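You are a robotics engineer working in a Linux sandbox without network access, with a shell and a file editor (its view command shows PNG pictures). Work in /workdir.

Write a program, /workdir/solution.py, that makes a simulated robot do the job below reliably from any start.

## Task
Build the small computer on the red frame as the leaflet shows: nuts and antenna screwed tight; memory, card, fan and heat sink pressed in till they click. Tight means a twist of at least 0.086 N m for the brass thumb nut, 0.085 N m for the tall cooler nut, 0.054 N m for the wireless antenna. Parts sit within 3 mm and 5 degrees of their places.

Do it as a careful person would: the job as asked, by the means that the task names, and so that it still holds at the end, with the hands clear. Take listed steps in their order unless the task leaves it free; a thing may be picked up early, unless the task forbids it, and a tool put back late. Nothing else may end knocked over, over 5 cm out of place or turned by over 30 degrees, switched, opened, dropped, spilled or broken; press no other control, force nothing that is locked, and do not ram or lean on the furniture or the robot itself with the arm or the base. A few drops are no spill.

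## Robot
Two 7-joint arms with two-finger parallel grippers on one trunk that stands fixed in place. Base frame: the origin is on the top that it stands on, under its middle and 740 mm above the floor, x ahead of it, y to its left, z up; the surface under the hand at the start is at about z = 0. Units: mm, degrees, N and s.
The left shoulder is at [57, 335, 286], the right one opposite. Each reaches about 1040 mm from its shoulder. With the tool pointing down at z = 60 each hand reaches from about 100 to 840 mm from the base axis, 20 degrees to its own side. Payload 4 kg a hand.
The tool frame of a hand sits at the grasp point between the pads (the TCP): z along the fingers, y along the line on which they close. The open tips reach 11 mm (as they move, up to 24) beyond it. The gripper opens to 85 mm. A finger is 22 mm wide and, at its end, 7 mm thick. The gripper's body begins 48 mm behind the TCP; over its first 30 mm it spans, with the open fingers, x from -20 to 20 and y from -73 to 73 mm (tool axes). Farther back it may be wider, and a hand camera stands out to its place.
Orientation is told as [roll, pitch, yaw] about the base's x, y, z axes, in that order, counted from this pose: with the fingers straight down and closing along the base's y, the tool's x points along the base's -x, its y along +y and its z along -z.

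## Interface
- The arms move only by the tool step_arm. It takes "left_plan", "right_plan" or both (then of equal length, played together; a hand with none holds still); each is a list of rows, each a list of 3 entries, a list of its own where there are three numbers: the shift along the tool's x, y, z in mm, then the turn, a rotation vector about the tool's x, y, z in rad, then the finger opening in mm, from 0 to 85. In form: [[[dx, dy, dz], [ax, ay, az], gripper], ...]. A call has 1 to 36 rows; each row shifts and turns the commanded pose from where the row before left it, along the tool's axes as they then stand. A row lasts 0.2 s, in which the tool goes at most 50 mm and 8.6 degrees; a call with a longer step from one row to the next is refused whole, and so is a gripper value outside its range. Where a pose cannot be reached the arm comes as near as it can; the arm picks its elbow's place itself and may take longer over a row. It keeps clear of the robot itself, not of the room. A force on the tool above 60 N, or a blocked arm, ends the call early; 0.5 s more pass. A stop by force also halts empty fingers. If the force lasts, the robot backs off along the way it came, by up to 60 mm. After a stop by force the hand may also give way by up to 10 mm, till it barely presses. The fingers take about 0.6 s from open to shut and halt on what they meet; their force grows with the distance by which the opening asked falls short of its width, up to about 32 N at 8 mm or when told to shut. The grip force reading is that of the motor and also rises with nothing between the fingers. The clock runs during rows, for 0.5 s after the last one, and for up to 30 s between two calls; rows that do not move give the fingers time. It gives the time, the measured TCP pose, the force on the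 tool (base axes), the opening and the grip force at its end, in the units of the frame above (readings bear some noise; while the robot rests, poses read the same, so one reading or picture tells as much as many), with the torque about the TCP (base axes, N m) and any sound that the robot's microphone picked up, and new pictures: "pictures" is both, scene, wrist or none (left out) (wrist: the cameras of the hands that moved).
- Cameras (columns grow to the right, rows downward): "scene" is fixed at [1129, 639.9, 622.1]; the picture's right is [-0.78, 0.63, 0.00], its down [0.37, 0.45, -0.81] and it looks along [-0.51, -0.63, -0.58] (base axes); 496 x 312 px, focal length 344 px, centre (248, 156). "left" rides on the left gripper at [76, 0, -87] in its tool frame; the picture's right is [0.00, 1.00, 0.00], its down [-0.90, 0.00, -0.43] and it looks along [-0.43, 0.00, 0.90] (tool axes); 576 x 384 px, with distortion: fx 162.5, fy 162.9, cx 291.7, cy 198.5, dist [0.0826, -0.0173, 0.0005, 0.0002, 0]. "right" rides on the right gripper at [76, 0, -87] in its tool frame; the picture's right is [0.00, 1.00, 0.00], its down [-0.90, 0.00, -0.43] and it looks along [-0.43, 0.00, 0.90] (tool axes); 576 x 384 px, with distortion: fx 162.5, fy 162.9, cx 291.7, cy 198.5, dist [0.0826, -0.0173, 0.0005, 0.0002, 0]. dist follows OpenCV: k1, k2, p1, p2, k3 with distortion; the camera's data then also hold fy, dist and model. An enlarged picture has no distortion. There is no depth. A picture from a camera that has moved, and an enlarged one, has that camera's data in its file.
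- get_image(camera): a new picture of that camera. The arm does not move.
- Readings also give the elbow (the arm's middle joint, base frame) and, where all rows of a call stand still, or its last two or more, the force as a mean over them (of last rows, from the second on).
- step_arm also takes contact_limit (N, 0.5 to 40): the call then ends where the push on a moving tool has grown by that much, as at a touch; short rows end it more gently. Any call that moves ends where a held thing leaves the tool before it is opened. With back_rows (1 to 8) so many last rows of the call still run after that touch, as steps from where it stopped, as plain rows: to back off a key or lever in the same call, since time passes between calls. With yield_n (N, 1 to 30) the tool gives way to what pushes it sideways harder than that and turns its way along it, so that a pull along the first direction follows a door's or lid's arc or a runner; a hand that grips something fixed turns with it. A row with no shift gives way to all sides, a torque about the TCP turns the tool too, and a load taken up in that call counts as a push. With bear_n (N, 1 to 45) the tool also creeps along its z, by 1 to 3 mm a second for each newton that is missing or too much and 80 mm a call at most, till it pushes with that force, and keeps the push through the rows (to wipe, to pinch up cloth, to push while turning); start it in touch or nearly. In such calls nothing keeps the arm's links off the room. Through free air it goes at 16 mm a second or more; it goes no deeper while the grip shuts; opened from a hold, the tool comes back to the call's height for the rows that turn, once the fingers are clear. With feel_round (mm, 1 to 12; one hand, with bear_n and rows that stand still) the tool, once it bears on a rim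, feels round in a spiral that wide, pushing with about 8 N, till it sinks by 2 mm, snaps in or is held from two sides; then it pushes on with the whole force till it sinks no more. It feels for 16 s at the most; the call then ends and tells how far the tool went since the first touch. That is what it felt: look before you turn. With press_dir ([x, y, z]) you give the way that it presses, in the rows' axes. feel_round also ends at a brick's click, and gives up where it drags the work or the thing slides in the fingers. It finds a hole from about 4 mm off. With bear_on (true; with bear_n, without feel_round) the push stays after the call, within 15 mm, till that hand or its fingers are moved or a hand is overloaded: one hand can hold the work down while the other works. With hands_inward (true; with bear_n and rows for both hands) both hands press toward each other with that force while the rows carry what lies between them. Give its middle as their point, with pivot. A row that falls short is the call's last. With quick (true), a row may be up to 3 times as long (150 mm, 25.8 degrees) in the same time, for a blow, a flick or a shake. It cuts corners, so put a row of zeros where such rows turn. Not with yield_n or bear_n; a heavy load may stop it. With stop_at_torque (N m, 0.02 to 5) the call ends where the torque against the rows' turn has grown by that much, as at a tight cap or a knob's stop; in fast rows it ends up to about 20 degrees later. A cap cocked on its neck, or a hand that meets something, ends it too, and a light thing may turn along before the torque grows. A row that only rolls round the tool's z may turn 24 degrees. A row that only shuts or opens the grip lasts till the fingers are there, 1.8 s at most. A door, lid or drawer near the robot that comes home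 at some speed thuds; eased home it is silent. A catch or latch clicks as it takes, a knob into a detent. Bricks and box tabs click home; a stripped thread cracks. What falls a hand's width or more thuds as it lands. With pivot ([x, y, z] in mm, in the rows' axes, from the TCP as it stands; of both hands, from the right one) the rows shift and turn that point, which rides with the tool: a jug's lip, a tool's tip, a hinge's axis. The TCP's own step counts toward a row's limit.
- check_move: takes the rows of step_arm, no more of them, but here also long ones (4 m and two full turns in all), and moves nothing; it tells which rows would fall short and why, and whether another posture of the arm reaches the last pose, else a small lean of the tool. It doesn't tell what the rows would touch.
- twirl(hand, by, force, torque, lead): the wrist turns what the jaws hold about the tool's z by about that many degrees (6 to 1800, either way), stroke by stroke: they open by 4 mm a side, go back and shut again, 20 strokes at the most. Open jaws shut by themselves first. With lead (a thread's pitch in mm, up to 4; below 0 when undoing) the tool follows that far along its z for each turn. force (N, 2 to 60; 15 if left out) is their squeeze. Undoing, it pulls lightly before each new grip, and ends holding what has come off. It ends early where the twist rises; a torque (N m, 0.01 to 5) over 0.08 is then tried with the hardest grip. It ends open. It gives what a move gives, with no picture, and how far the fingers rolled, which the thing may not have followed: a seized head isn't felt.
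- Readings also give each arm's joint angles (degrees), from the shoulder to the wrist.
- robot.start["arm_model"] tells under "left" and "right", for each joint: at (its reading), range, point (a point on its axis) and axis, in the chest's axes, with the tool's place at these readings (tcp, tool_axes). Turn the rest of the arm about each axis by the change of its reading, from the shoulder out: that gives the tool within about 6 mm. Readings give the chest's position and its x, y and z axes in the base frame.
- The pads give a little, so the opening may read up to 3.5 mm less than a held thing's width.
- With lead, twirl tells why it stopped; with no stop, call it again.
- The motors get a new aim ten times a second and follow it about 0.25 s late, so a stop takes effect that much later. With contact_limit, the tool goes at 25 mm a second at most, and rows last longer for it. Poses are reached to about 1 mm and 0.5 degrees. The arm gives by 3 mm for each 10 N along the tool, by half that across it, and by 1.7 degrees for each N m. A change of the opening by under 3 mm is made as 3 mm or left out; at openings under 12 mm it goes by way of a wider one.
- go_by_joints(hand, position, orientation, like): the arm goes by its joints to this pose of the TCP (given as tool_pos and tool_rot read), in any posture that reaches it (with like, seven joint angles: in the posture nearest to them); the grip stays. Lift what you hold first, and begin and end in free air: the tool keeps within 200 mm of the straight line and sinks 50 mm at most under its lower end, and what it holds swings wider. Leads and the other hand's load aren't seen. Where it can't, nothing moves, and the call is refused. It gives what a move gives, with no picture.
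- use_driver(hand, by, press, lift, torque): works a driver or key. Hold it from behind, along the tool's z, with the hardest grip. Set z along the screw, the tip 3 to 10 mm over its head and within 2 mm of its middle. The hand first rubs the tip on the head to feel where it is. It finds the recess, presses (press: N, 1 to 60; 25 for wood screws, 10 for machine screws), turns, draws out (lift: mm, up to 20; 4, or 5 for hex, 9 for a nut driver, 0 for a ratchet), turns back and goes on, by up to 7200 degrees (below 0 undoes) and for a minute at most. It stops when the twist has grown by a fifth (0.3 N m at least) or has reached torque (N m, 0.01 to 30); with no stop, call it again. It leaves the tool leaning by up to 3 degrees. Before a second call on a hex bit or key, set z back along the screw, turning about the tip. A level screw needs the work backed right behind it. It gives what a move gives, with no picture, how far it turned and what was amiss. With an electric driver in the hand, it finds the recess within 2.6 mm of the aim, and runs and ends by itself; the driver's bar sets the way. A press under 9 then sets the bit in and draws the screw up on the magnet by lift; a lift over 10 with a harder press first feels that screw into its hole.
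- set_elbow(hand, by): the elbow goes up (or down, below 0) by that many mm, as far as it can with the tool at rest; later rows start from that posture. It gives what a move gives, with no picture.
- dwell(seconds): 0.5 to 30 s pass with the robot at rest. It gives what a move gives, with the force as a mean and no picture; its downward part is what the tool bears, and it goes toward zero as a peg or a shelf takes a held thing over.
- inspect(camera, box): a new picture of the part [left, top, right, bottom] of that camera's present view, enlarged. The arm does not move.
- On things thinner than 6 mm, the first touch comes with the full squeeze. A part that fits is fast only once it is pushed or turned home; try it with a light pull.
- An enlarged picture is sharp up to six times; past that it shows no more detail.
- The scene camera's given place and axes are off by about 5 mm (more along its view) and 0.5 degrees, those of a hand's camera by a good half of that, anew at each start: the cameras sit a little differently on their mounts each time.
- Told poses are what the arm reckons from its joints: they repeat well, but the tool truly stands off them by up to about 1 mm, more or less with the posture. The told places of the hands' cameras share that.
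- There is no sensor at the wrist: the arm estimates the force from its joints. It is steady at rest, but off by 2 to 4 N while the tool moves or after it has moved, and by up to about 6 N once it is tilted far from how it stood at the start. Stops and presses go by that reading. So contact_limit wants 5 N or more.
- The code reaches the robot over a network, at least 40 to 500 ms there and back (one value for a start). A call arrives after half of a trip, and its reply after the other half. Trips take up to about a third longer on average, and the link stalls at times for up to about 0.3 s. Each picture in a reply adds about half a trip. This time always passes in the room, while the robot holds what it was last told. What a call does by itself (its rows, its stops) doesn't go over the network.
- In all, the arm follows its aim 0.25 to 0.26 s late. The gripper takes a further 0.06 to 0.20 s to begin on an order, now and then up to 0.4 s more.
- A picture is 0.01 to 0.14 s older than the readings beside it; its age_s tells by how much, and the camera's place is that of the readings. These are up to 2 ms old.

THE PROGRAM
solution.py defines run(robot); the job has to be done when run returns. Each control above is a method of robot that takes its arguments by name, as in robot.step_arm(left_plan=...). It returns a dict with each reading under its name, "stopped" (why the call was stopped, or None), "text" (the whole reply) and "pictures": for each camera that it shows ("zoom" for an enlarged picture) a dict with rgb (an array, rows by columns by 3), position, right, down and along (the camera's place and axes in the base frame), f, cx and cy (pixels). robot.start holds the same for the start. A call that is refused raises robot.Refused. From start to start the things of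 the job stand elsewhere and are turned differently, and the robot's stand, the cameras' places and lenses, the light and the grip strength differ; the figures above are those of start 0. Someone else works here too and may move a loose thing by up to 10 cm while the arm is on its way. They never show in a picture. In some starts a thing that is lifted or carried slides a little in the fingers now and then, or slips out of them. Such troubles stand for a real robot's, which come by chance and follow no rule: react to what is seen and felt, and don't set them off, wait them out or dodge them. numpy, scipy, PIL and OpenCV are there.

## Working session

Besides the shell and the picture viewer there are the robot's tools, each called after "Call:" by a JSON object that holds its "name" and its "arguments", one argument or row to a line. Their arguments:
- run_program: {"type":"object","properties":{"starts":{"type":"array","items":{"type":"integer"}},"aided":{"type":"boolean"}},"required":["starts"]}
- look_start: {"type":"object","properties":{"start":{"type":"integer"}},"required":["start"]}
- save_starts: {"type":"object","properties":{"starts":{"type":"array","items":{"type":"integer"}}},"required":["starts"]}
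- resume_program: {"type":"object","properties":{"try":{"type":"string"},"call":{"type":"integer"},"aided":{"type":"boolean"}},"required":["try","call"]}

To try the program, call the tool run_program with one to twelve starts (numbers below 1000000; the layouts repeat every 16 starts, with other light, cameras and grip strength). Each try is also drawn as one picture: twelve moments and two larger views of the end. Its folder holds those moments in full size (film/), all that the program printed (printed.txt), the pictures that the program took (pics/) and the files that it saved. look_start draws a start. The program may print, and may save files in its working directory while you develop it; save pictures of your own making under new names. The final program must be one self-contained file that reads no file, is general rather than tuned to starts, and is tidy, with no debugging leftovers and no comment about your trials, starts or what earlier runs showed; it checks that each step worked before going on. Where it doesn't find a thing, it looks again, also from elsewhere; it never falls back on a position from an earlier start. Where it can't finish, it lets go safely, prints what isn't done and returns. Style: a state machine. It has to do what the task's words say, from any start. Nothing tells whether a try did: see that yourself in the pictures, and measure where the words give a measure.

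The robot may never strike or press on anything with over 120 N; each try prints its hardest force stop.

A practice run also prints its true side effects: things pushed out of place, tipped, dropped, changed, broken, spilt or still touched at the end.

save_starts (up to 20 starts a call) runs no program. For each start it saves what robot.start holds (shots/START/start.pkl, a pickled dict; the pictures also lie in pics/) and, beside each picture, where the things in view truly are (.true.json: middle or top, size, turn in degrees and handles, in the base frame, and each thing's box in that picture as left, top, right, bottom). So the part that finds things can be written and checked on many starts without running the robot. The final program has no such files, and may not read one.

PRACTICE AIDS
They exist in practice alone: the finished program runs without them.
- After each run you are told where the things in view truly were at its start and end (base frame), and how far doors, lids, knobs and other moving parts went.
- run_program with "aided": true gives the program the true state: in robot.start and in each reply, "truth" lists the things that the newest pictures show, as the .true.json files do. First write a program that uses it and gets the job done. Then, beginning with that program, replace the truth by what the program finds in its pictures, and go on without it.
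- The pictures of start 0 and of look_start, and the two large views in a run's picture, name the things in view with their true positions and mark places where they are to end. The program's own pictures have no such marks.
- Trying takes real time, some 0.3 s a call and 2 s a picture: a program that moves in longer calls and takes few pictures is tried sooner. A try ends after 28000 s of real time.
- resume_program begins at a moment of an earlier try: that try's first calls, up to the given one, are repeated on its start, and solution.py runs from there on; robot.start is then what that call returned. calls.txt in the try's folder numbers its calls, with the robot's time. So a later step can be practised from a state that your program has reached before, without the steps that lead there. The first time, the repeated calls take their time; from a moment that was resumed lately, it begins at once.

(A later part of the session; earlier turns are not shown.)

```bash
cd /workdir && cat src/g_plan.py
```

```text
# --------------------------------------------------------------------------
# What stands where on the bench, and how a part gets to its seat.
# --------------------------------------------------------------------------

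@dataclass(eq=False)
class Thing:
    shape: Shape
    pose: np.ndarray
    kind: Kind = None
    holder: object = None
    examined: bool = False

    @property
    def middle(self):
        return carry(self.pose, self.shape.middle)

    @property
    def corners(self):
        return carry(self.pose, box_corners(self.shape.bounds))

    @property
    def core(self):
        """A few points well inside it."""
        return np.vstack([self.middle, self.middle + 0.4 * (self.corners - self.middle)])


@dataclass
class Bench:
    frame: Thing = None
    mat: Thing = None
    clearings: tuple = ()
    fixtures: list = field(default_factory=list)
    loose: list = field(default_factory=list)
    mounted: list = field(default_factory=list)

    def things(self, *without):
        return [thing for thing in [self.frame, *self.fixtures, *self.loose, *self.mounted] if thing and thing not in without]

    def hiding(self, *without):
        """The things as the cameras' code takes them."""
        return [(thing.shape, thing.pose) for thing in self.things(*without)]

    def host(self, step):
        return next(thing for thing in [self.frame, *self.mounted] if thing.kind is step.host)

    def seat(self, step):
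        host = self.host(step).pose
        return shift(carry(host, step.seat)) @ turn(Z, heading(host[:3, 0]))

    def move_frame(self, change):
        for thing in [self.frame, *self.mounted]:
            thing.pose = change @ thing.pose

    def missing(self, kind):
        return sum(step.kind is kind for step in STEPS) - sum(thing.kind is kind for thing in self.things())

    @property
    def complete(self):
        return not any(self.missing(kind) for kind in KINDS)

    def relief(self, *without):
        return Relief(self.things(*without) + [self.mat] * bool(self.mat))


class Relief:
    """How high things stand over each square millimetre of the table."""

    CORNER, SIZE = np.array([100, -650]), (1300, 900)

    def __init__(self, things):
        self.maps = {0: np.zeros(self.SIZE, np.uint16)}     # in tenths of a millimetre
        boxes = [carry(thing.pose, box_corners(box)) for thing in things for box in thing.shape.solids]
        for corners in sorted(boxes, key=lambda corners: corners[:, 2].max()):
            outline = cv2.convexHull(((corners[:, :2] - self.CORNER) * 16).round().astype(np.int32))
            cv2.fillConvexPoly(self.maps[0], outline, float(10 * corners[:, 2].max()), shift=4)

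    def heights(self, points, radius=0):
        """The greatest height within the radius of each point."""
        radius = round(radius)
        if radius not in self.maps:
            shape = cv2.MORPH_ELLIPSE if radius < 10 else cv2.MORPH_RECT
            self.maps[radius] = cv2.dilate(self.maps[0], cv2.getStructuringElement(shape, (2 * radius + 1,) * 2))
        columns, rows = ((points[..., k] - self.CORNER[k] + 0.5).astype(int).clip(0, self.SIZE[1 - k] - 1) for k in range(2))
        return self.maps[radius][rows, columns] / 10

    def headroom(self, poses, groups, margin=0.0):
        """For each pose, how far its groups of points stay over all that is within the margin of them."""
        room = np.full(len(poses), np.inf)
        for points, radius in groups:
            placed = carry(poses, points)
            over = placed[..., 2] - self.heights(placed, radius + margin)
            room = np.minimum(room, over.min(1) - (radius - 1.2) / 2)
        return room

    def cramp(self, tools, widths):
        """How little room the hand has at these poses, to shut on these widths; infinite where it has none."""
        costs = np.full(len(tools), np.inf)
        for width in np.unique(widths):
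            hand, free = hand_skin(slack(width), width), np.flatnonzero(widths == width)
            for group in ((hand[0][0][::23], 1.2), *hand[::-1]):
                free = free[self.headroom(tools[free], [group]) > 0.2]
            costs[free] = np.clip(1 - self.headroom(tools[free], hand, 2) / 1.5, 0, 1.3)
        return costs

    def passes(self, arm, poses):
        """Whether the upper arm and the forearm stay clear."""
        elbow, wrist = arm.limbs(poses)
        points = np.array([a + share * (b - a) for a, b in ((arm.shoulder, elbow), (elbow, wrist)) for share in (0.35, 0.55, 0.75, 1)])
        return (points[..., 2] - self.heights(points, 40)).min(0) > 50


@dataclass
class Leg:
    """Where a held part goes next: to its seat, to a rest on the bench, or into the other hand."""
    end: str
    pose: np.ndarray
    grip: Grips = None


def tilts(poses, grips, most_lean=65.0, most_slant=38.0):
    """For each pose of a part and each grip, the cost of the tool's lean and of the slant of its fingers' line."""
    leans = np.degrees(np.arccos(np.clip(-poses[:, 2, :3] @ grips.poses[:, :3, 2].T, -1, 1)))
    slants = np.degrees(np.arcsin(np.abs(poses[:, 2, :3] @ grips.poses[:, :3, 1].T).clip(0, 1)))
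    return np.where((leans <= most_lean) & (slants <= most_slant), (leans / 25) ** 2 + (slants / 15) ** 2, np.inf)


def strain(relief, arm, poses, grips, lift, costs, enough=np.inf):
    """Adds to such a table what the arm's reach and the room for the hand cost, from the cheapest entries on, till enough remain."""
    rows, columns = np.nonzero(np.isfinite(costs))
    tools, table = poses[rows] @ grips.poses[columns], np.full(costs.shape, np.inf)
    costs = costs[rows, columns] + (np.where(relief.passes(arm, tools), arm.effort(tools, lift), np.inf) if arm else 0)
    order = np.argsort(costs)[:np.isfinite(costs).sum()]
    for chosen in np.array_split(order, len(order) // 150 + 1):
        table[rows[chosen], columns[chosen]] = costs[chosen] + relief.cramp(tools[chosen], grips.widths[columns[chosen]])
        if np.isfinite(table).sum() >= enough:
            break
    return table


class Planner:
    """Weighs the ways of getting one part to its seat: in one go, by way of the bench, or from hand to hand."""

    DETOUR, MOST_LEGS = 4.0, 3
    MEETING = np.array([520.0, 0.0, 220.0])

    def __init__(self, bench, crew, part, step):
        self.bench, self.crew, self.part, self.step = bench, crew, part, step
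        self.kind, self.grips = part.kind, part.kind.grips
        self.relief = bench.relief(part)
        self.memo = {}

    def bearable(self, cost, legs):
        """Whether a way of so many legs is good enough not to look for longer ones."""
        return cost < (np.inf if legs == self.MOST_LEGS else 2 + (self.DETOUR + 2) * legs)

    def pick(self):
        """The arm that is to pick the part up, the twin of the part's pose that its grip refers to, and that grip."""
        for legs in range(1, self.MOST_LEGS + 1):
            cost, arm, twin, grip = self.pickup(self.part.pose, legs)
            if self.bearable(cost, legs):
                return arm, twin, grip
        raise Trouble('there is no way to take it to its place')

    def next_leg(self, arm, grip, doubt=0.0):
        """Where the part goes next from this grip; the doubt is added to the cost of going straight to the seat."""
        for legs in range(1, self.MOST_LEGS + 1):
            costs = {'seat': self.at_seat(arm, grip).min() + doubt, 'rest': self.by_rest(grip, legs).min(),
                     'pass': self.by_pass(arm, grip, legs)[0].min()}
            if self.bearable(min(costs.values()), legs):
                end = min(costs, key=costs.get)
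                if end == 'seat':
                    return Leg(end, self.seats[self.at_seat(arm, grip).argmin()])
                if end == 'rest':
                    return self.resting(arm, grip, self.kind.rests[self.by_rest(grip, legs).argmin()], legs - 1)
                costs, poses, takers = self.by_pass(arm, grip, legs)
                return Leg(end, poses[0, costs.argmin()], takers[costs.argmin()])
        raise Trouble('it cannot be put anywhere as it is held')

    def pickup(self, pose, legs):
        """The best way of picking the part up from this pose: its cost, the arm, the pose's twin and the grip."""
        twins, ways = self.kind.twins(pose), []
        for arm in self.crew.arms:
            costs = tilts(twins, self.grips) + self.holding(arm, legs) + 0.7 * (arm is not self.crew.nearest(pose[:3, 3]))
            table = strain(self.relief, arm, twins, self.grips, 16, costs, 200)
            twin, grip = np.unravel_index(table.argmin(), table.shape)
            ways.append((table.min(), arm, twins[twin], self.grips[grip]))
        return min(ways, key=lambda way: way[0])

    def holding(self, arm, legs):
        """The cost of getting to the seat in at most so many legs from each of the part's grips."""
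        if (arm, legs) not in self.memo:
            if legs == 1:
                costs = self.at_seat(arm, self.grips).min(0) + self.grips.costs
            else:
                costs = np.minimum(self.holding(arm, legs - 1), self.by_rest(self.grips, legs).min(0) + self.grips.costs)
                if self.passable:
                    twins = self.kind.twins(self.part.pose)
                    givers = self.shortlist(strain(self.relief, arm, twins, self.grips, 16, tilts(twins, self.grips) + self.grips.costs).min(0))
                    passed = self.by_pass(arm, self.grips[givers], legs)[0].min(1, initial=np.inf)
                    costs[givers] = np.minimum(costs[givers], passed + self.grips.costs[givers])
            self.memo[arm, legs] = costs
        return self.memo[arm, legs]

    # -- straight to the seat

    @cached_property
    def seats(self):
        return self.kind.twins(raised(self.bench.seat(self.step), self.step.rest * bool(self.step.thread)))

    def at_seat(self, arm, grips):
        costs = tilts(self.seats, grips, 51 if self.step.thread else 36)
        if self.step.press_at:
            costs += np.linalg.norm((carry(grips.poses, (0, 0, 20)) - self.step.press_at)[:, :2], axis=1) / 12
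        return strain(self.relief, arm, self.seats, grips, self.step.mouth + 6, costs)

    # -- by way of the bench

    def grounded(self, grips):
        """The cost of each grip on the part when it rests on open ground, for each way in which it can."""
        if grips is not self.grips or 'grounded' not in self.memo:
            twins = [self.kind.twins(self.kind.shape.rested(stance, 0), 2) for stance in self.kind.rests]
            costs = np.array([strain(Relief([]), None, poses, grips, 0, tilts(poses, grips, most_slant=8)).min(0) for poses in twins])
            if grips is not self.grips:
                return costs
            self.memo['grounded'] = costs
        return self.memo['grounded']

    def by_rest(self, grips, legs):
        if legs == 1:
            return np.full((1, len(grips)), np.inf)
        again = np.min([(self.grounded(self.grips) + self.holding(arm, legs - 1)).min(1) for arm in self.crew.arms], 0)
        return self.grounded(grips) + again[:, None] + self.DETOUR

    def spots(self):
        """A few open places where the part could be put down, each with its cost."""
        points, room = self.bench.clearings
        reach = self.kind.shape.radius + 6
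        crowding = sum(np.clip(self.relief.heights(points[:, None] + circle(radius, 0, 24), 8) - 0.4 * radius, 0, 25).mean(1)
                       for radius in (25, 45, 70, 100, 140))
        costs = crowding / 5 + np.linalg.norm(points - self.part.middle, axis=1) / 400 + 0.5 * (points[:, 2] < MAT_TOP)
        costs[(room < reach) | (self.relief.heights(points, reach) > MAT_TOP + 1)] = np.inf
        for _ in range(10):
            if np.isfinite(costs).any():
                yield points[costs.argmin()], costs.min()
                costs[np.linalg.norm(points - points[costs.argmin()], axis=1) < 90] = np.inf

    def resting(self, arm, grip, stance, legs=0):
        """The leg that puts the part down in this stance, where it can be taken on in so many more."""
        shape, best = self.kind.shape, (np.inf, None)
        turned = np.concatenate([self.kind.twins(turn(Z, yaw) @ stance, 2) for yaw in range(0, 360, 15)])
        for spot, cost in self.spots():
            poses = np.array([shape.rested(shift(spot - carry(pose, shape.middle)) @ pose, spot[2]) for pose in turned])
            costs = cost + strain(self.relief, arm, poses, grip, 30, tilts(poses, grip, most_slant=8))[:, 0]
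            for number in np.argsort(costs)[:12:4 if stance is not UPRIGHT else 12]:
                if costs[number] < best[0]:
                    total = costs[number] + (self.pickup(poses[number], legs)[0] if legs else 0)
                    best = min(best, (total, poses[number]), key=lambda way: way[0])
        if best[1] is None:
            raise Trouble('there is no room to put it down')
        return Leg('rest', best[1])

    # -- from hand to hand

    @property
    def passable(self):
        return self.kind.turns and self.kind.shape.radius > 22

    def shortlist(self, costs, count=30):
        """The cheapest grips that are unlike each other."""
        poses, kept = self.grips.poses, []
        free = np.isfinite(costs)
        for best in np.argsort(costs):
            if free[best] and len(kept) < count:
                kept.append(best)
                free &= (np.linalg.norm(poses[:, :3, 3] - poses[best, :3, 3], axis=1) > 9) | ((poses * poses[best])[:, :3, :3].sum((1, 2)) < 2.96)
        return np.array(kept, int)

    def by_pass(self, giver, given, legs):
        """For each given grip and each of a few for the other hand: the cost, and the pose in which the part is passed; also those few."""
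        if legs == 1 or not self.passable:
            return np.full((len(given), 1), np.inf), None, None
        taker = self.crew.other(giver)
        takers = self.shortlist(self.holding(taker, legs - 1))
        if not len(takers):
            return np.full((len(given), 1), np.inf), None, None
        taken = self.grips[takers]
        first, second = np.broadcast_arrays(given.poses[:, None], taken.poses[None])
        across = unit(second[..., :3, 2] - first[..., :3, 2] + 1e-6) * giver.side
        ahead = first[..., :3, 2] + second[..., :3, 2] + 1e-3 * first[..., :3, 0]
        ahead = unit(ahead - dot(ahead, across)[..., None] * across)
        upright = np.tile(np.eye(4), (*ahead.shape[:2], 1, 1))
        upright[..., :3, :3] = np.stack([np.cross(across, -ahead), across, -ahead], -2)
        upright[..., :3, 3] = -(upright[..., :3, :3] @ (first + second)[..., :3, 3:])[..., 0] / 2
        poses = np.array([shift(self.MEETING) @ turn(Y, -pitch) @ upright for pitch in (0, 20, 40, 60, 80)])
        costs = giver.effort(poses @ first) + taker.effort(poses @ second) + taker.effort(poses @ second @ shift(0, 0, -90))
        costs[:, angle_between(first[..., :3, 2], second[..., :3, 2]) < 75] = np.inf
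        poses, costs = np.take_along_axis(poses, costs.argmin(0)[None, ..., None, None], 0)[0], costs.min(0)
        for width in np.unique(taken.widths):
            points = np.vstack([skin(boxes, 11) for boxes in finger_solids(slack(width, 12), width)] + [skin(PALM, 16), skin(CUFF, 32)])
            for row, (pose, held) in enumerate(zip(given.poses, given.widths)):
                chosen = np.flatnonzero(np.isfinite(costs[row]) & (taken.widths == width))
                near = [within(inverse(pose) @ taken.poses[chosen], points, hand_solids(slack(held)), margin) for margin in (6, 14)]
                costs[row, chosen] += np.where(near[0], np.inf, 1.5 * near[1])
        return costs + self.holding(taker, legs - 1)[takers] + self.DETOUR, poses, taken
```

```bash
cd /workdir && cat src/i_scout.py; cat ed.py; cat y1.py; cat build.sh
```

```text
# --------------------------------------------------------------------------
# Moving over the bench, and keeping what is known of it true.
# --------------------------------------------------------------------------

class Crew:
    """Both arms. One works at a time, while the other waits at its side."""

    CLEARANCE = 18.0    # over what is known to stand there
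    BLIND = 140.0       # height of the TCP while something may stand where it isn't known

    def __init__(self, robot, bench):
        self.bench = bench
        self.arms = Arm(robot, 'left'), Arm(robot, 'right')

    def other(self, arm):
        return self.arms[1 - self.arms.index(arm)]

    def nearest(self, point):
        return min(self.arms, key=lambda arm: np.linalg.norm(point - arm.shoulder))

    @staticmethod
    def outline(arm, opening):
        """Points on the hand and on what it holds."""
        groups = hand_skin(float(round(max(opening, arm.opening))), float(round(min(opening, arm.opening))))
        if arm.load:
            groups += ((carry(arm.load.pose, skin([arm.load.part.shape.bounds], 12)), 6.0),)
        return groups

    def clear_over(self, arm, pose):
        """The pose, raised as far as the open hand needs."""
        room = self.bench.relief().headroom(pose[None], self.outline(arm, 85), 6)[0]
        height = max(pose[2, 3] + max(self.CLEARANCE - room, 0), 0 if self.bench.complete else self.BLIND)
        return arm.within_reach(at_height(pose, height))

    def cross(self, arm, goal, opening=None):
        """Rises as far as is needed, crosses, and comes straight down on the goal."""
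        opening = arm.asked if opening is None else opening
        relief, groups = self.bench.relief(*(hand.load.part for hand in self.arms if hand.load)), self.outline(arm, arm.opening if arm.load else opening)
        for height in np.arange(90 if self.bench.complete else self.BLIND, 480, 20):
            start, end = (arm.within_reach(at_height(pose, height)) if pose[2, 3] < height else pose for pose in (arm.aim, goal))
            path = arm.sweep(start, end)
            if relief.headroom(np.array([start, *path]), groups, 22).min() > self.CLEARANCE:
                break
        arm.go(start, opening, *path, goal, rest=1)

    def park(self, arm):
        if apart(arm.pose, arm.rest_pose)[0] > 30:
            self.cross(arm, arm.rest_pose)

    def travel(self, arm, goal, opening=None):
        self.park(self.other(arm))
        self.cross(arm, goal, opening)


class Scout:
    """Finds things with the hands' cameras."""

    FAINT, SURE = 0.3, 0.6      # likeness, from afar
    BORNE_OUT = 0.22            # worth, from close by
    STILL_THERE = -0.12         # worth, in a single picture that may show little of a thing

    def __init__(self, robot, crew, bench):
        self.robot, self.crew, self.bench = robot, crew, bench
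        self.calibrated, self.rounds = [], 0

    # -- the bench as a whole

    def find_frame(self):
        pictures = self.robot.start['pictures']
        frame = spot_frame([View(pictures['scene'])] + [View(pictures[arm.name]) for arm in self.crew.arms])
        for arm, y in itertools.product(self.crew.arms, (250, 0)):
            if frame is None:
                self.crew.travel(arm, arm.within_reach(arm.posed((600, y * arm.side, 330), -Z, 0)), 85)
                frame = spot_frame([arm.look([30, 0, 546, 344])])
        if frame is None:
            raise Trouble('the red frame is nowhere to be seen')
        self.bench.frame = Thing(FRAME, frame)

    def calibrate(self, arm):
        frame, views = self.bench.frame, []
        way = (frame.middle - arm.shoulder) * (1, 1, 0)
        middle = (frame.middle - unit(way) * max(np.linalg.norm(way) - 640, 0)) * (1, 1, 0)
        for roll, height, aside, back in ((90, 210, 30, 0), (0, 170, 0, 40), (-80, 140, -10, 10), (140, 150, -50, 50)):
            position = middle + aside * arm.side * np.cross(Z, unit(way)) - back * unit(way) + height * Z
            self.crew.travel(arm, arm.within_reach(arm.posed(position, -Z, roll * arm.side), 715), 85)
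            views.append(arm.look_at(frame.corners))
        pad_view = arm.look_at(carry(arm.pose, pads_shape(arm.opening).points), 5)
        starts = scattered(frame.pose, FRAME, (0,), (0,), (0,) if self.calibrated else (0, 180))
        error, pose, support = max((calibrate(start, views, pad_view) for start in starts), key=lambda result: result[2])
        if support < 0.6:
            raise Trouble(f'the {arm.name} camera does not show the frame as expected')
        # Both arms are made to agree on where the frame is, and that it stands on the table.
        if not self.calibrated:
            frame.pose = shift(*pose[:2, 3], 0) @ turn(Z, heading(pose[:3, 0]))
        arm.anchor = arm.bias = frame.middle - carry(pose, FRAME.middle)
        arm.mount_error, arm.tones = error, tone_curves(views)
        self.calibrated.append(arm)

    def overview(self, arm):
        """Pictures of the arm's side of the bench, from other places each time."""
        views = []
        for station in range(5):
            zigzag, onward = 45 * (-1) ** (station + self.rounds), 30 + 100 * station + 37 * (self.rounds % 3)
            camera = shift(self.bench.frame.middle * (1, 1, 0) + (zigzag - 50, arm.side * onward, 220))
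            self.crew.travel(arm, arm.within_reach(camera @ turn(Z, 90 * arm.side) @ DOWNWARD @ shift(-55, 0, 0), 715), 85)
            views += [arm.look(box) for box in ((90, 60, 330, 220), (254, 60, 494, 220))] + [arm.look((70, 0, 514, 296))]
        return views

    def find_fixtures(self, views):
        mat, share = find_mat(self.bench.frame.pose, views)
        if share < 0.1:
            raise Trouble('the mat cannot be made out')
        leaflet, score = find_leaflet(mat, views)
        self.bench.mat, self.bench.clearings = Thing(MAT, mat), find_clearings(mat, views)
        if score > self.FAINT:
            self.bench.fixtures.append(Thing(LEAFLET, leaflet))

    def survey(self):
        views = []
        for arm in self.crew.arms:
            if arm not in self.calibrated:
                self.calibrate(arm)
            views += self.overview(arm)
        if not self.bench.mat:
            self.find_fixtures(views[2::3])
        del views[2::3]
        self.search(views)

    def search(self, views):
        """Searches the views for all the parts that are missing."""
        bench, margin = self.bench, 110 + 60 * min(self.rounds, 3)
        region = np.transpose([bench.mat.corners.min(0) - (margin, margin - 80, 0), bench.mat.corners.max(0) + margin - 80])[:2]
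        doubtful = []
        for kind in KINDS:
            wanted = bench.missing(kind)
            found = self.candidates(kind, views, region, anyhow=self.rounds > 0) if wanted else []
            sure = max([self.SURE] + [score + 0.06 for _, score in found[wanted:]])
            for pose, score in found:
                (self.add if score > sure else doubtful.append)(Thing(kind.shape, pose, kind))
            if kind is PROCESSOR and not self.rounds:
                self.find_empty_holder(CARD, views, region)
        for thing in doubtful:
            if bench.missing(thing.kind) and not self.taken(thing) and self.match(thing, self.examine(thing)) and not self.taken(thing):
                self.add(thing)
        self.rounds += 1

    def taken(self, thing):
        """Whether something else is known to be where this thing seems to be."""
        return any(within(inverse(a.pose)[None], b.core, a.shape.solids, -0.5)[0] for other in self.bench.things(thing)
                   if other.shape is not thing.kind.holder for a, b in ((thing, other), (other, thing)))

    def add(self, thing):
        self.bench.loose.append(thing)
        if thing.kind.holder and thing.pose[2, 2] > 0.96:
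            thing.pose = thing.shape.levelled(thing.pose)
            thing.holder = Thing(thing.kind.holder, thing.pose)
            self.bench.fixtures.append(thing.holder)

    def find_empty_holder(self, kind, views, region):
        poses, scores = sweep_views(Likeness(kind.holder, views, self.bench.hiding()), (UPRIGHT,), region, (MAT_TOP,), 2)
        if len(poses) and scores[0] > self.SURE:
            self.bench.fixtures.append(Thing(kind.holder, kind.holder.rested(kind.holder.levelled(poses[0]), MAT_TOP)))

    def candidates(self, kind, views, region, anyhow, without=()):
        """The likeliest places of a kind, with their scores: as it stands at the start, or anyhow and on anything."""
        others = self.bench.hiding(*without)
        searches = [(Likeness(kind.shape, views, others), kind.levels + (MAT_TOP / 2,) * (anyhow and min(kind.levels) > MAT_TOP))]
        if anyhow:
            searches += [(Likeness(kind.shape, views, others, over=level + 10, ground='any'), (level,)) for level in (PLATE_TOP, BOARD_SEAT + 2)]
        stances = kind.stances if anyhow else (UPRIGHT, *(stance for stance in kind.rests if kind.topples and stance is not UPRIGHT))
        results = [sweep_views(likeness, stances, region if k == 0 else self.footprint(region), levels, kind.turns or 360)
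                   for k, (likeness, levels) in enumerate(searches)]
        poses, scores = (np.concatenate(column) for column in zip(*results))
        found = []
        for best in np.argsort(-scores)[:(scores > self.FAINT).sum()]:
            middle = carry(poses[best], kind.shape.middle)
            if all(np.linalg.norm(middle - carry(pose, kind.shape.middle)) > max(kind.shape.radius / 2, 14) for pose, _ in found):
                found.append((poses[best], scores[best]))
        return found[:4]

    def footprint(self, region):
        """The part of the region that the frame covers."""
        corners = self.bench.frame.corners[:, :2]
        return np.clip(np.transpose([corners.min(0), corners.max(0)]), region[:, :1], region[:, 1:])

    # -- single things

    def examine(self, thing, reach=25.0):
        """Two pictures of a thing and of what is within reach of it, from sides that show it well."""
        arm, rolls = self.crew.nearest(thing.middle), np.arange(-120, 121, 40)
        height = thing.corners[:, 2].max() + 35 + 0.6 * (thing.shape.radius + reach)
        poses = [arm.within_reach(arm.posed((*thing.middle[:2], height), -Z, roll) @ shift(-10, 0, 0)) for roll in rolls]
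        hidden = np.array([self.hidden(thing, carry(tool, arm.MOUNT[:3, 3])) for tool in poses])
        views = []
        for _ in range(2):
            best = np.argmin(hidden + np.abs(rolls - arm.roll) / 1000)
            hidden[np.abs(rolls - rolls[best]) < 70] += 1
            self.crew.travel(arm, self.crew.clear_over(arm, poses[best]), 85)
            views.append(arm.look_at(thing.corners, reach))
        return views

    def tracer(self, thing, views):
        foot, frame = thing.shape.heights(thing.pose)[0], self.bench.frame
        on_frame = frame and within(inverse(frame.pose)[None], thing.middle[None] * (1, 1, 0) + 10 * Z, FRAME.solids[:1], 10)[0]
        return Tracer(thing.shape, views, thing.middle, self.bench.hiding(thing, thing.holder), 30, foot + 4,
                      'any' if on_frame or foot > 10 else 'ground')

    def match(self, thing, views):
        """Brings a thing's pose up to date, if the views show it close to where it was; tells whether they do."""
        shape, kind, starts = thing.shape, thing.kind, []
        ways = np.array([turn(Z, yaw) @ over for over in (UPRIGHT, UPSIDE_DOWN) for yaw in range(0, 360 // (kind.turns or 360), 90)])
        if shape.radius < 25:
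            starts = [shift(thing.middle) @ turn(Z, yaw) @ stance @ shift(-shape.middle) for yaw in range(0, 360, 20) for stance in kind.stances]
        pose, worth = settle(self.tracer(thing, views), thing.pose, ways, starts, 0.04 if kind.topples else 0.12)
        if worth < self.BORNE_OUT:
            return False
        others, fine = self.bench.hiding(thing), (0.8, 0.6, 0.5)
        pose = fit(shape, pose, views, shape.step, others, fine)[0]
        if np.abs(carry(pose, shape.landmarks) - carry(shape.levelled(pose), shape.landmarks)).max() < min(0.4 + shape.radius / 50, 1.2):
            pose = fit(shape, shape.levelled(pose), views, shape.step * (1, 1, 1, 0.01, 0.01, 1), others, fine)[0]
        if thing.holder and not thing.examined and pose[2, 2] > 0.99:
            thing.holder.pose = pose
        thing.pose, thing.examined = pose, True
        return True

    def check_neighbours(self, part):
        """Looks closely at the tall things beside a part, which the hand has to pass."""
        for thing in self.bench.loose:
            distance = np.linalg.norm((carry(thing.pose, thing.shape.points) - part.middle)[:, :2], axis=1).min()
            if not thing.examined and distance < 75 and thing.corners[:, 2].max() > part.middle[2] + 35:
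                self.match(thing, self.examine(thing))

    def locate(self, thing):
        """Looks at a loose thing closely, and round about if it is gone; tells whether it was found."""
        if self.match(thing, self.examine(thing)):
            return True
        region = thing.middle[:2, None] + (-125, 125)
        for pose, _ in self.candidates(thing.kind, self.examine(thing, 125), region, True, (thing, thing.holder))[:2]:
            thing.pose = pose
            if self.match(thing, self.examine(thing)):
                return True
        return False

    def hidden(self, thing, eye):
        """The share of a thing that others hide from this place."""
        points = thing.middle + 0.8 * (thing.corners - thing.middle)
        return np.any([piercing(pose, shape.solids, points, eye) for shape, pose in self.bench.hiding(thing, thing.holder)], 0).mean()

    def confirm(self, thing, view, freedom=(1, 1, 0.05, 0.02, 0.02, 1), most=4, axes=np.eye(4)):
        """Corrects a thing's pose by so much at most, for the hand that took the picture; tells whether it is still there.

        The freedom tells how readily it shifts along the axes and turns about them.
        """
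        if self.hidden(thing, view.eye) > 0.6:
            return True
        shape, tracer = thing.shape, self.tracer(thing, [view])
        sigma = shape.step * freedom
        trials = axes @ round_about(shape, inverse(axes) @ thing.pose[None], 30 * most, 8 * sigma)
        trials = tracer.pulled(trials, 2 * sigma, (3, 2, 1.4, 1, 0.6), axes)
        moved = np.linalg.norm(carry(trials, shape.landmarks) - carry(thing.pose, shape.landmarks), axis=2).max(1)
        worths = tracer.worth(trials) - 0.04 * np.minimum(moved, 5)
        if worths.max() < self.STILL_THERE or moved[worths.argmax()] > most:
            return False
        thing.pose = fit(shape, trials[worths.argmax()], [view], sigma, self.bench.hiding(thing), (0.8, 0.6, 0.5), axes)[0]
        return True

    # -- what is in a hand, and where it goes

    @staticmethod
    def follow(load, view):
        """Notes how the held part has slid in the fingers since its first picture. It is likeliest to slide down, or not at all."""
        shape, before = load.part.shape, view.tool @ load.pose
        if load.marks is None:
            load.marks = marks_on(shape, before, view)
            return
        tracker = Tracker(shape, view, carry(before, shape.middle), load.marks)
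        across, pads = view.tool[:3, 1], carry(view.tool, (tip_reach(load.grip.widths[0]) - 8) * Z)
        pads = axes_pose(pads, across, across[2] * across - Z + 0.2 * view.tool[:3, 2])
        slides = itertools.product((-6, -3, 0, 3, 6), np.arange(-6, 13, 1.5), shape.step[4] * np.arange(-9, 10, 3))
        trials = pads @ np.array([shift(x, 0, z) @ turn(Y, angle) for x, z, angle in slides]) @ inverse(pads) @ before
        trials = tracker.pulled(trials, shape.step * (0.1, 0.05, 1, 0.01, 0.5, 0.01), (1.6, 1.2, 0.8, 0.6, 0.4), pads)
        slides = np.abs([gap(np.eye(4), move) for move in inverse(pads) @ trials @ inverse(before) @ pads]) / shape.step
        worths = tracker.evidence(trials) - slides @ (0.06, 0, 0.01, 0, 0.02, 0) - 0.06 * np.minimum(np.linalg.norm(slides, axis=1) / 2, 1)
        if worths.max() > 0:
            load.pose = inverse(view.tool) @ trials[worths.argmax()]
        load.part.pose = view.tool @ load.pose

    def align(self, views, point, host=None):
        """Brings the pose of the frame, with all that is on it, up to date near a point; tells whether the views bear it out."""
        bench, near = self.bench, np.arange(-5, 5.1, 0.5)
        bases = [bench.frame, *bench.mounted[:1]]
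        steps = np.array(list(itertools.product(near, near, (0,), (0,), (0,), (-1.2, -0.6, 0, 0.6, 1.2))), float)
        changes, worths = jolted(np.tile(np.eye(4), (len(steps), 1, 1)), steps, point), 0
        for view in views:
            marks = np.hstack([visible_edges(thing.shape, thing.pose, view, bench.hiding(thing)) @ thing.pose[:3, :3].T
                               + [[thing.pose[:3, 3]], [0 * Z]] for thing in bases])
            tracker = Tracker(FRAME, view, point, np.float32(marks[:, ::1 + marks.shape[1] // 500]))
            worths += np.concatenate([tracker.evidence(part) for part in np.array_split(changes, 8)]) / len(views)
        best = np.argmax(worths - 0.015 * np.linalg.norm(steps, axis=1))

        def change(x):
            return nudged(shift(point), x) @ shift(-point) @ changes[best]

        sightings = [Sighting(thing.shape, view, lambda x, thing=thing, view=view: (change(x) @ thing.pose, view.pose), bench.hiding(thing))
                     for thing in bases for view in views]
        x, support = adjust(sightings, (0.7, 0.7, 0.4, 0.002, 0.002, 0.2), (0.9, 0.7, 0.5))
        if support < 0.45:
            return False
        bench.move_frame(change(x))
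        if host and host not in bases:
            host.pose = fit(host.shape, host.pose, views, (0.5, 0.5, 0.02, 0.002, 0.002, 0.7), bench.hiding(host), (1, 0.7, 0.5))[0]
        return True

    def check_frame(self, arm):
        """Looks at the whole frame, and searches for it if it has been moved."""
        frame, near = self.bench.frame, range(-110, 111, 10)
        self.crew.travel(arm, arm.within_reach(arm.posed(frame.middle + (-30, 0, 210), -Z, 90 * arm.side), 715))
        views = [arm.look_at(frame.corners, 70)]
        if not self.align(views, frame.middle):
            poses = scattered(frame.pose, FRAME, near, near, range(-20, 21, 5))
            self.bench.move_frame(likeliest(Likeness(FRAME, views), poses, (6, 6, 0, 0, 0, 2), 7)[0] @ inverse(frame.pose))
            if not self.align(views, frame.middle):
                raise Trouble('the frame cannot be made out')
def sub(f,a,b):
    f='/workdir/src/'+f if not f.startswith('/') else f
    s=open(f).read(); assert s.count(a)==1,(f,a,s.count(a)); open(f,'w').write(s.replace(a,b))
def between(f,a,b,new):
    f='/workdir/src/'+f if not f.startswith('/') else f
    s=open(f).read(); assert s.count(a)==1,(a,s.count(a)); i=s.index(a); j=s.index(b,i+1) if b else len(s); open(f,'w').write(s[:i]+new+s[j:])

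START=int(os.getcwd().split('start')[-1]) if 'start' in os.getcwd() else 0
SUBSETS=eval(open('/workdir/subsets.txt').read())
def run(robot):
    w=Watched(robot,1500,SUBSETS['minutes']); B=Builder(w); sc=B.scout; D=open('D.pkl','wb'); pics=[0]; t00=time.time()
    if START in SUBSETS: B.steps=[STEPS[k] for k in SUBSETS[START]]
    B.MOST_SETBACKS=SUBSETS.get('setbacks',7)
    look=Arm.look
    def numbered(a,box): v=look(a,box); v.n=pics[0]; pics[0]+=1; return v
    Arm.look=numbered
    def snap():
        b=B.bench; tag=lambda t:(t.kind.name if t.kind else 'leaflet' if t.shape is LEAFLET else 'holder '+next(k.name for k in KINDS if k.holder is t.shape),t.pose,b.fixtures.index(t.holder) if t.holder else None)
        return dict(frame=b.frame.pose,mat=b.mat and b.mat.pose,fixtures=[tag(t) for t in b.fixtures],loose=[tag(t) for t in b.loose],mounted=[tag(t) for t in b.mounted])
    bare=lambda vs:[{k:x for k,x in frozen(v).items() if k!='rgb'} for v in vs]
    def record(**k): pickle.dump(dict(k,truth=w.truth,call=w.n),D); D.flush()
    def wrap(name,f): real=getattr(sc,name); setattr(sc,name,lambda *a,**k:f(real,*a,**k))
    def match(real,t,vs,**k):
        s0,p=snap(),t.pose; r=real(t,vs,**k); record(f='match',bench=s0,kind=t.kind.name,pose=p,views=bare(vs),out=t.pose,ok=r,k=k)
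        w.say('  MATCH',t.kind.name,r,'pic',vs[0].n,'%.2f'%worth[0],t.middle,true_error(w,t)); return r
    def confirm(real,t,v,*a):
        s0,p=snap(),t.pose; r=real(t,v,*a); record(f='confirm',bench=s0,kind=t.kind.name,pose=p,views=bare([v]),out=t.pose,ok=r)
        w.say('  CONFIRM',r,'pic',v.n,'moved',gap(p,t.pose),true_error(w,t)); return r
    def follow(real,l,v):
        p,s=l.pose,l.marks; real(l,v); record(f='follow',kind=l.part.kind.name,pose=p,marks=s,width=l.grip.widths[0],views=bare([v]),out=l.pose)
        w.say('  FOLLOW pic',v.n,'first' if s is None else 'slid %.1f %.1f'%apart(inverse(p),inverse(l.pose)),'NO MARKS'*(l.marks is None),true_error(w,l.part))
    def align(real,vs,pt,host=None):
        s0,p=snap(),B.bench.frame.pose; r=real(vs,pt,host); record(f='align',bench=s0,point=pt,views=bare(vs),out=B.bench.frame.pose,ok=r)
        w.say('  ALIGN',r,'pic',vs[0].n,'sup %.2f'%last[0],'by',carry(B.bench.frame.pose@inverse(p),pt)-pt,'frame',gap(np.eye(4),B.bench.frame.pose)[[0,1,2,5]],*[true_error(w,t) for t in B.bench.mounted[:1]]); return r
    def candidates(real,kind,*a,**k):
        r=real(kind,*a,**k); keep,w.truth=w.truth,list(w.seen.values()); w.say('  CAND',kind.name,[('%.2f'%c,carry(p,kind.shape.middle).round().tolist(),true_error(w,Thing(kind.shape,p,kind))[:18]) for p,c in r]); w.truth=keep; return r
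    for n,f in dict(match=match,confirm=confirm,follow=follow,align=align,candidates=candidates).items(): wrap(n,f)
    last=[0]; adj=adjust
    def noted(*a): r=adj(*a); last[0]=r[1]; return r
    globals()['adjust']=noted
    worth=[0]; stl=settle
    def settled(*a): r=stl(*a); worth[0]=r[1]; return r
    globals()['settle']=settled
    def spy(name):
        real=getattr(Builder,name)
        def f(*a):
            w.say('==',name,B.steps and B.step.kind.name,'t%.0f real %.0f'%(w.t,time.time()-t00),*a[1:2]*(name=='set_back'))
            if name=='let_go' and B.steps: w.say('  HEIGHT %.1f'%(B.part.pose[2,3]-B.bench.seat(B.step)[2,3]),'rest',B.step.rest,B.arm.heard)
            try: r=real(B,*a)
            except (Trouble,w.Refused): raise
            except Exception as e: w.say(traceback.format_exc()); print(traceback.format_exc()[-300:]); raise Trouble('BUG')
            if name=='set_back' and r is None and len(B.steps)>1 and B.step.kind not in(MOTHERBOARD,COOLER):
                print('SKIPPED',B.step.kind.name)
                try: B.unload()
                except Trouble as e: print('unload',e); return None
                B.steps.pop(0); B.setbacks=0; B.part=None; return B.choose
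            return r
        f.__name__=name; setattr(B,name,f)
    for n in 'prepare survey choose locate pick carry put_down pass_on line_up seat let_go verify press screw mount set_back recover'.split(): spy(n)
    try: B.run()
    except Watchdog: print('WATCHDOG at',B.steps and B.step.kind.name,len(B.steps),'left')
    except Exception: print(traceback.format_exc()[-400:])
    import resource; print('t %.0f real %.0f cpu %.0f rss %d pics %d'%(w.t,time.time()-t00,time.process_time(),resource.getrusage(0).ru_maxrss/1e3,pics[0]))
#!/bin/sh
cd /workdir
if [ -n "$1" ]; then cat src/*.py dev_head.py $1 > solution.py; else cat src/*.py > solution.py; fi
python3 -m py_compile solution.py
```

```bash
cd /workdir && cat x60.py; cat dev_head.py; sed -n 1,140p src/b_shapes.py
```

```text
START=int(os.getcwd().split('start')[-1]) if 'start' in os.getcwd() else 0
def run(robot):
    w=Watched(robot,400,9); b=Bench(); c=Crew(w,b); L,R=c.arms
    off={2:(-50,-50),4:(-100,0),7:(-100,0),10:(-100,-50),12:(-150,50),15:(-100,0)}[START]
    def down(x,y,z,yaw=90): return shift(x,y,z)@turn(Z,yaw)@DOWNWARD
    def settle(a,goal):
        for _ in range(3):
            m=gap(a.pose,goal)[:3]
            if np.abs(m).max()<.25: break
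            a.aim=a.pose; a.play(a.rows([goal],5)+a.rest_rows(1)); a.aim=goal
    def touch(a,p): a.creep(raised(p,-8),step=3); z=a.pose[2,3]; a.resync(); a.move(raised(a.pose,14)); return z
    def where(a,name):
        a.look([150,100,430,290]); t=[t for t in w.truth if name in t['name']][0]; return np.array(t['centre']),t['tilt'],t['yaw']
    try:
        if START==12:
            a=R; a.unwind(); x,y=725-25+off[0],-295-5+off[1]
            a.go(0,*a.sweep(a.aim,down(x,y,130,-90)),down(x,y,75,-90),rest=2); p,_,_=where(a,'mother'); x,y=p[0]-25,p[1]-5; print(p)
            for o,yaw in ((0,-90),(20,-90),(35,-90),(41,-90),(50,-90),(41,-180),(35,-180),(0,-180)):
                a.go(raised(a.aim,25)); a.grip(o); a.go(down(x,y,95,yaw),down(x,y,62,yaw),rest=2); settle(a,down(x,y,62,yaw))
                z=touch(a,down(x,y,52,yaw)); print(o,yaw,'w %.1f z %.1f model tip %.1f'%(a.opening,z,z-tip_reach(a.opening)))
            return
        a=L; a.unwind(); x,y=780+off[0],370+off[1]; asked={2:0,4:0,7:32,10:32,15:0}[START]
        a.go(0,*a.sweep(a.aim,down(x,y,130)),down(x,y,62),rest=2); p,_,_=where(a,'processor'); a.go(down(*p[:2],54),rest=2)
        z0=touch(a,down(*p[:2],46)); print('touch %.1f'%z0,p)
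        for depth in {15:(9,8,7.5,7,6.5,6,5.5)}.get(START,(6,5.3,4.7,4.1,3.5,2.9,2.3)):
            a.grip(48 if START==15 else 43); p,tilt,yaw=where(a,'processor')
            if tilt>2 or abs(p[0]-x)>10: print('lost',p,tilt); break
            g=down(*p[:2],z0-(tip_reach(0)-tip_reach(35))-depth,yaw); a.go(raised(g,10),rest=1); a.creep(g); settle(a,g); z1=a.pose[2,3]
            a.grip(asked); a.play(a.rest_rows(3)); z2,w2,f=a.pose[2,3],a.opening,a.force[2]; a.resync()
            a.move(raised(g,14),step=5); a.move(shift(0,30,0)@raised(g,14),raised(g,14),rest=2); w3=a.opening; q,t,_=where(a,'processor')
            print('depth %.1f real %.1f rise %.1f w %.1f Fz %.1f | lifted w %.1f'%(depth,depth+g[2,3]-z1,z2-z1,w2,f,w3),q-p,t)
            a.creep(g); a.grip(46); a.go(raised(g,16))
    except Watchdog: print('WATCHDOG')
    except Exception: print(traceback.format_exc()[-400:])


# ======== development harness ========
import os, pickle, sys, time, traceback
np.set_printoptions(precision=1, suppress=True, linewidth=200)
TRUE_NAMES={MOTHERBOARD:'mother',SUPPLY:'power',CARD:'card',DRIVE:'drive',MEMORY:'memory',COOLER:'cooler block',FAN:'fan',PROCESSOR:'processor',HEAT_SINK:'sink',THUMB_NUT:'thumb',TALL_NUT:'tall',ANTENNA:'antenna'}
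class Watchdog(BaseException): pass
class Watched:
    """Counts calls and real time; logs; keeps the newest truth."""
    def __init__(s,robot,calls,minutes):
        s.r,s.left,s.end=robot,calls,time.time()+60*minutes; s.start,s.Refused=robot.start,robot.Refused; s.truth=[]; s.n=0; s.t=0
        s.log=open('log.txt','w'); s.seen={}
    def say(s,*a): print(*a,file=s.log,flush=True)
    def __getattr__(s,name):
        def call(**k):
            s.n+=1
            if s.n>s.left or time.time()>s.end: raise Watchdog()
            try: r=getattr(s.r,name)(**k)
            except s.Refused as e: s.say('#%d'%s.n,name,'REFUSED',e); raise
            s.t=r.get('time',s.t); t=r.get('truth')
            if t is not None and r.get('pictures'):
                s.truth=t if isinstance(t,list) else t['things']
                for x in s.truth: s.seen[(x['name'],tuple(x['centre']))]=x
            h=k.get('hand') or k.get('camera') or ('left' if 'left_plan' in k else 'right')
            if name!='inspect' and h!='scene':
                extra=' | '.join(l for l in r['text'].split('\n') if not re.match(r'(left|right)_|chest|time|(left|right) joints|truth',l)).split('; the commanded')[0][:230]
                s.say('#%d t%.0f'%(s.n,s.t),name[:5],h[0],len(k.get(h+'_plan',())),{a:b for a,b in k.items() if a in('contact_limit','bear_n','feel_round','torque','by')} or '',r[h+'_tool_pos'],r[h+'_tool_rot'],'F',r[h+'_force'],'w',r[h+'_grip_width'],'J7',r[h+'_joint angles'][6],extra)
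            else: s.say('#%d t%.0f'%(s.n,s.t),name,h,k.get('box'))
            return r
        return call
def frozen(v): return {k:x for k,x in v.__dict__.items() if k not in('smooth','hsv','edges')}
def true_error(w,thing,pose=None):
    pose=thing.pose if pose is None else pose; m=carry(pose,thing.shape.middle)
    ts=[t for t in w.truth if TRUE_NAMES.get(thing.kind,'~') in t['name']]
    if not ts: return 'no truth'
    t=min(ts,key=lambda t:np.linalg.norm(m-t['centre'])); n=thing.kind.turns
    yaw=wrapped((heading(pose[:3,0])-t['yaw']+90)*n)/n if n else 0
    return 'err %s foot %+.1f yaw %+.1f tilt %.0f/%.0f'%((m-t['centre'])[:2],thing.shape.heights(pose)[0]-t['foot_top_z'][0],yaw,angle_between(pose[:3,2],Z),t['tilt'])
def dump_bench(b):
    tag=lambda t:(t.kind.name if t.kind else None,t.shape.bounds,t.pose)
    return dict(frame=b.frame.pose,mat=b.mat.pose,fixtures=[tag(t) for t in b.fixtures],loose=[tag(t) for t in b.loose],mounted=[tag(t) for t in b.mounted])


# --------------------------------------------------------------------------
# The things. Each shape has its origin at the middle of its foot, and the axes that it has in the finished computer.
# --------------------------------------------------------------------------

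MAT_TOP = 6.0
PLATE_TOP = 14.0
BOARD_SEAT = 24.0
POSTS = ((-75, -75), (75, 75), (75, -75), (-77, 27))


def frame_shape():
    """The red frame; its origin is on the table, under the middle of the motherboard's place."""
    shape = Shape(3.0)
    shape.solid((-99, 99), (-94, 194), (MAT_TOP, PLATE_TOP))
    shape.square((-99.1, 99.1), (-94, 194), PLATE_TOP)
    shape.paint('red', (-99, 99), (-94, 194), (PLATE_TOP, PLATE_TOP), 12)
    for xs, ys in (((-108, -104), (-94, 194)), ((104, 108), (-94, 194)), ((-99, 99), (-103, -99)), ((-99, 99), (199, 203))):
        shape.paint('mat', xs, ys, (MAT_TOP, MAT_TOP), 8)
    shape.well(span(-42, 107.2), span(148, 61.2), (PLATE_TOP, 21.5), span(-42, 101.2), span(148, 55.2), 'black')
    for x in (42, 82):
        shape.well(span(x, 14), span(148, 77), (PLATE_TOP, 34), span(x, 8.1), span(148, 71.1), 'black')
    shape.spacing = 1.0
    for index, (x, y) in enumerate(POSTS):
        shape.rod(x, y, (PLATE_TOP, BOARD_SEAT - 0.3), 3.25, rims=(1,))
        shape.rod(x, y, (BOARD_SEAT, 34.0 if index < 2 else 27.5), 2.0 if index < 2 else 1.8, rims=(1,))
    return shape


def board_shape():
    shape, top = Shape(2.0), 1.6
    shape.solid((-85, 85), (-85, 85), (0, top))
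    shape.square((-85.1, 85.1), (-85.1, 85.1), top)
    for xs, ys in (((-84, -52), (-60, 38)), ((2, 84), (-24, 38)), ((-70, 52), (52, 64)), ((52, 84), (-68, -56))):
        shape.paint('green', xs, ys, (top, top), 8)
    for y in (45.9, 69.9):
        shape.well(span(-12.9, 139.1), span(y, 9.0), (top, 8.3), span(-12.9, 130.5), span(y, 2.2), 'pale')
    shape.well(span(62, 9), span(-10, 93), (top, 9.0), span(62, 4.2), span(-10, 87.8), 'black')
    for side in (-1, 1):
        shape.solid(span(36.2 + 13 * side, 2.6), span(-40, 28.6), (top, 5.0))
        shape.solid(span(36.2, 28.6), span(-40 + 13 * side, 2.6), (top, 5.0))
    shape.square(span(36.2, 12.3), span(-40, 12.3), 2.6)
    shape.box(span(-2.5, 74), span(-74, 21.2), (top, 31.4))
    shape.solid(span(-25, 46.8), span(-5, 46.8), (top, 4.7))
    shape.square(span(-25, 46.8), span(-5, 46.8), top)
    shape.square(span(-25, 38.3), span(-5, 38.3), 4.8)
    for side in (-1, 1):
        shape.solid(span(-25, 46.8), span(-5 + 22 * side, 2.8), (top, 7.3))
        shape.line((-48.4, -5 + 23.4 * side, 7.3), (-1.6, -5 + 23.4 * side, 7.3))
    shape.spacing = 1.2
    for x, y in POSTS:
        shape.ring(np.array([x, y, top]), 5.2)
        shape.ring(np.array([x, y, top]), 2.5)
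    for x in (-65, 15):
        shape.rod(x, -5, (top, 9.2), 3.1, rims=(1,))
        shape.rod(x, -5, (9.2, 23.4), 2.0, rims=(1,))
        shape.solid(span(x, 2), span(-5, 2), (23, 26))
    for index in range(7):
        shape.rod(-55.7 + 9.93 * index, -50, (top, 8.7), 2.45, rims=(1,))
    shape.rod(-30.3, -74.6, (31.4, 36.5), 2.95)
    return shape


def thumb_nut_shape():
    shape = Shape(1.0)
    shape.rod(0, 0, (0, 4), 4.5, rims=(0,))
    shape.rod(0, 0, (4, 16), 7.4, 'olive')
    for z, radius in ((0, 3.4), (16, 4.0), (16, 6.0)):
        shape.dab('brass', circle(radius, z, 8))
    for z in (0, 16):
        shape.ring(z * Z, 2.25)
        shape.dab('black', circle(0.7, z, 4))
    shape.dab('olive', circle(4.5, 2, 9))
    return shape


def tall_nut_shape():
    shape = Shape(1.0)
    shape.rod(0, 0, (0, 20.3), 5.5, rims=(0,))
    shape.rod(0, 0, (20.3, 35.6), 7.0, rims=(0,))
    shape.ring(36.5 * Z, 6.5)
    shape.solid((-4.5, 4.5), (-4.5, 4.5), (30, 36.5))
    for radius in (1.5, 3.2, 4.8):
        shape.dab('steel', circle(radius, 36.5, 8))
    return shape


def antenna_shape():
    shape = Shape(1.2)
    shape.rod(0, 0, (0, 9.3), 6.05)
    shape.rod(0, 0, (9.3, 31.3), 6.05, 'black', rims=(1,))
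    shape.rod(0, 0, (31.3, 54.5), 4.6, 'black', rims=(1,))
    shape.solid((-2, 2), (-2, 2), (54, 58))
    shape.dab('black', circle(1.5, 58, 6))
    return shape


def processor_shape():
    shape = Shape(1.2)
    for half, cut, low, high, edges in ((20.05, 6.3, 0, 1.4, (0.7,)), (17.6, 5.6, 1.4, 6, (6,))):
        shape.solid((-half, half), (cut - half, half), (low, high))
        shape.solid((-half, half - cut), (-half, half), (low, high))
        for z in edges:
            reach = half + 0.01
            shape.outline([(-reach, -reach, z), (reach - cut, -reach, z), (reach, cut - reach, z), (reach, reach, z), (-reach, reach, z)])
    shape.paint('steel', (-16, 16), (-4, 16), (6, 6), 7)
    shape.paint('steel', (-16, 2), (-16, -4), (6, 6), 7)
    shape.dab('brass', [(12.3 + along + inward, -12.3 + along - inward, 6) for along in (-2, -1, 0, 1, 2) for inward in (0, -0.8)])
    for along in (-12, -6, 0, 6, 12):
        shape.dab('green', [(along, 19, 1.4), (along, -19, 1.4), (19, along, 1.4), (-19, along, 1.4)])
    return shape


def heat_sink_shape():
    shape = Shape(1.2)
    shape.solid((-11, 11), (-11, 11), (0, 17))
    shape.square((-11, 11), (-11, 11), 0)
    for y in np.linspace(-10.45, 10.45, 7):
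        shape.square((-11, 11), span(y, 1.1), 17)
        for x, face in itertools.product((-11, 11), span(y, 1.1)):
            shape.line((x, face, 0 if abs(face) > 10.5 else 8), (x, face, 17))
    for side in (-1, 1):
        shape.paint('blue', (-11, 11), (11 * side,) * 2, (0, 17))
        shape.paint('blue', (11 * side,) * 2, (-11, 11), (0, 17))
    for z in (0, 17):
        shape.paint('blue', (-11, 11), (-11, 11), (z, z))
    return shape


def cooler_shape():
    shape, sides = Shape(1.5), span(0, 53.9)
    shape.box(sides, sides, (4, 22))
    shape.well(sides, sides, (22, 26), span(0, 49.9), span(0, 49.9))
    shape.paint('copper', (-23, 23), (-23, 23), (22, 22), 6)
    for y in np.linspace(-23.4, 23.4, 16):
        for side in (-0.6, 0.6):
            shape.line((-8, y + side, 22), (8, y + side, 22))
    for side in (-1, 1):
        shape.box(sorted((20 * side, 46.75 * side)), (-8.8, 8.8), (0, 2.7), foot=False)
```

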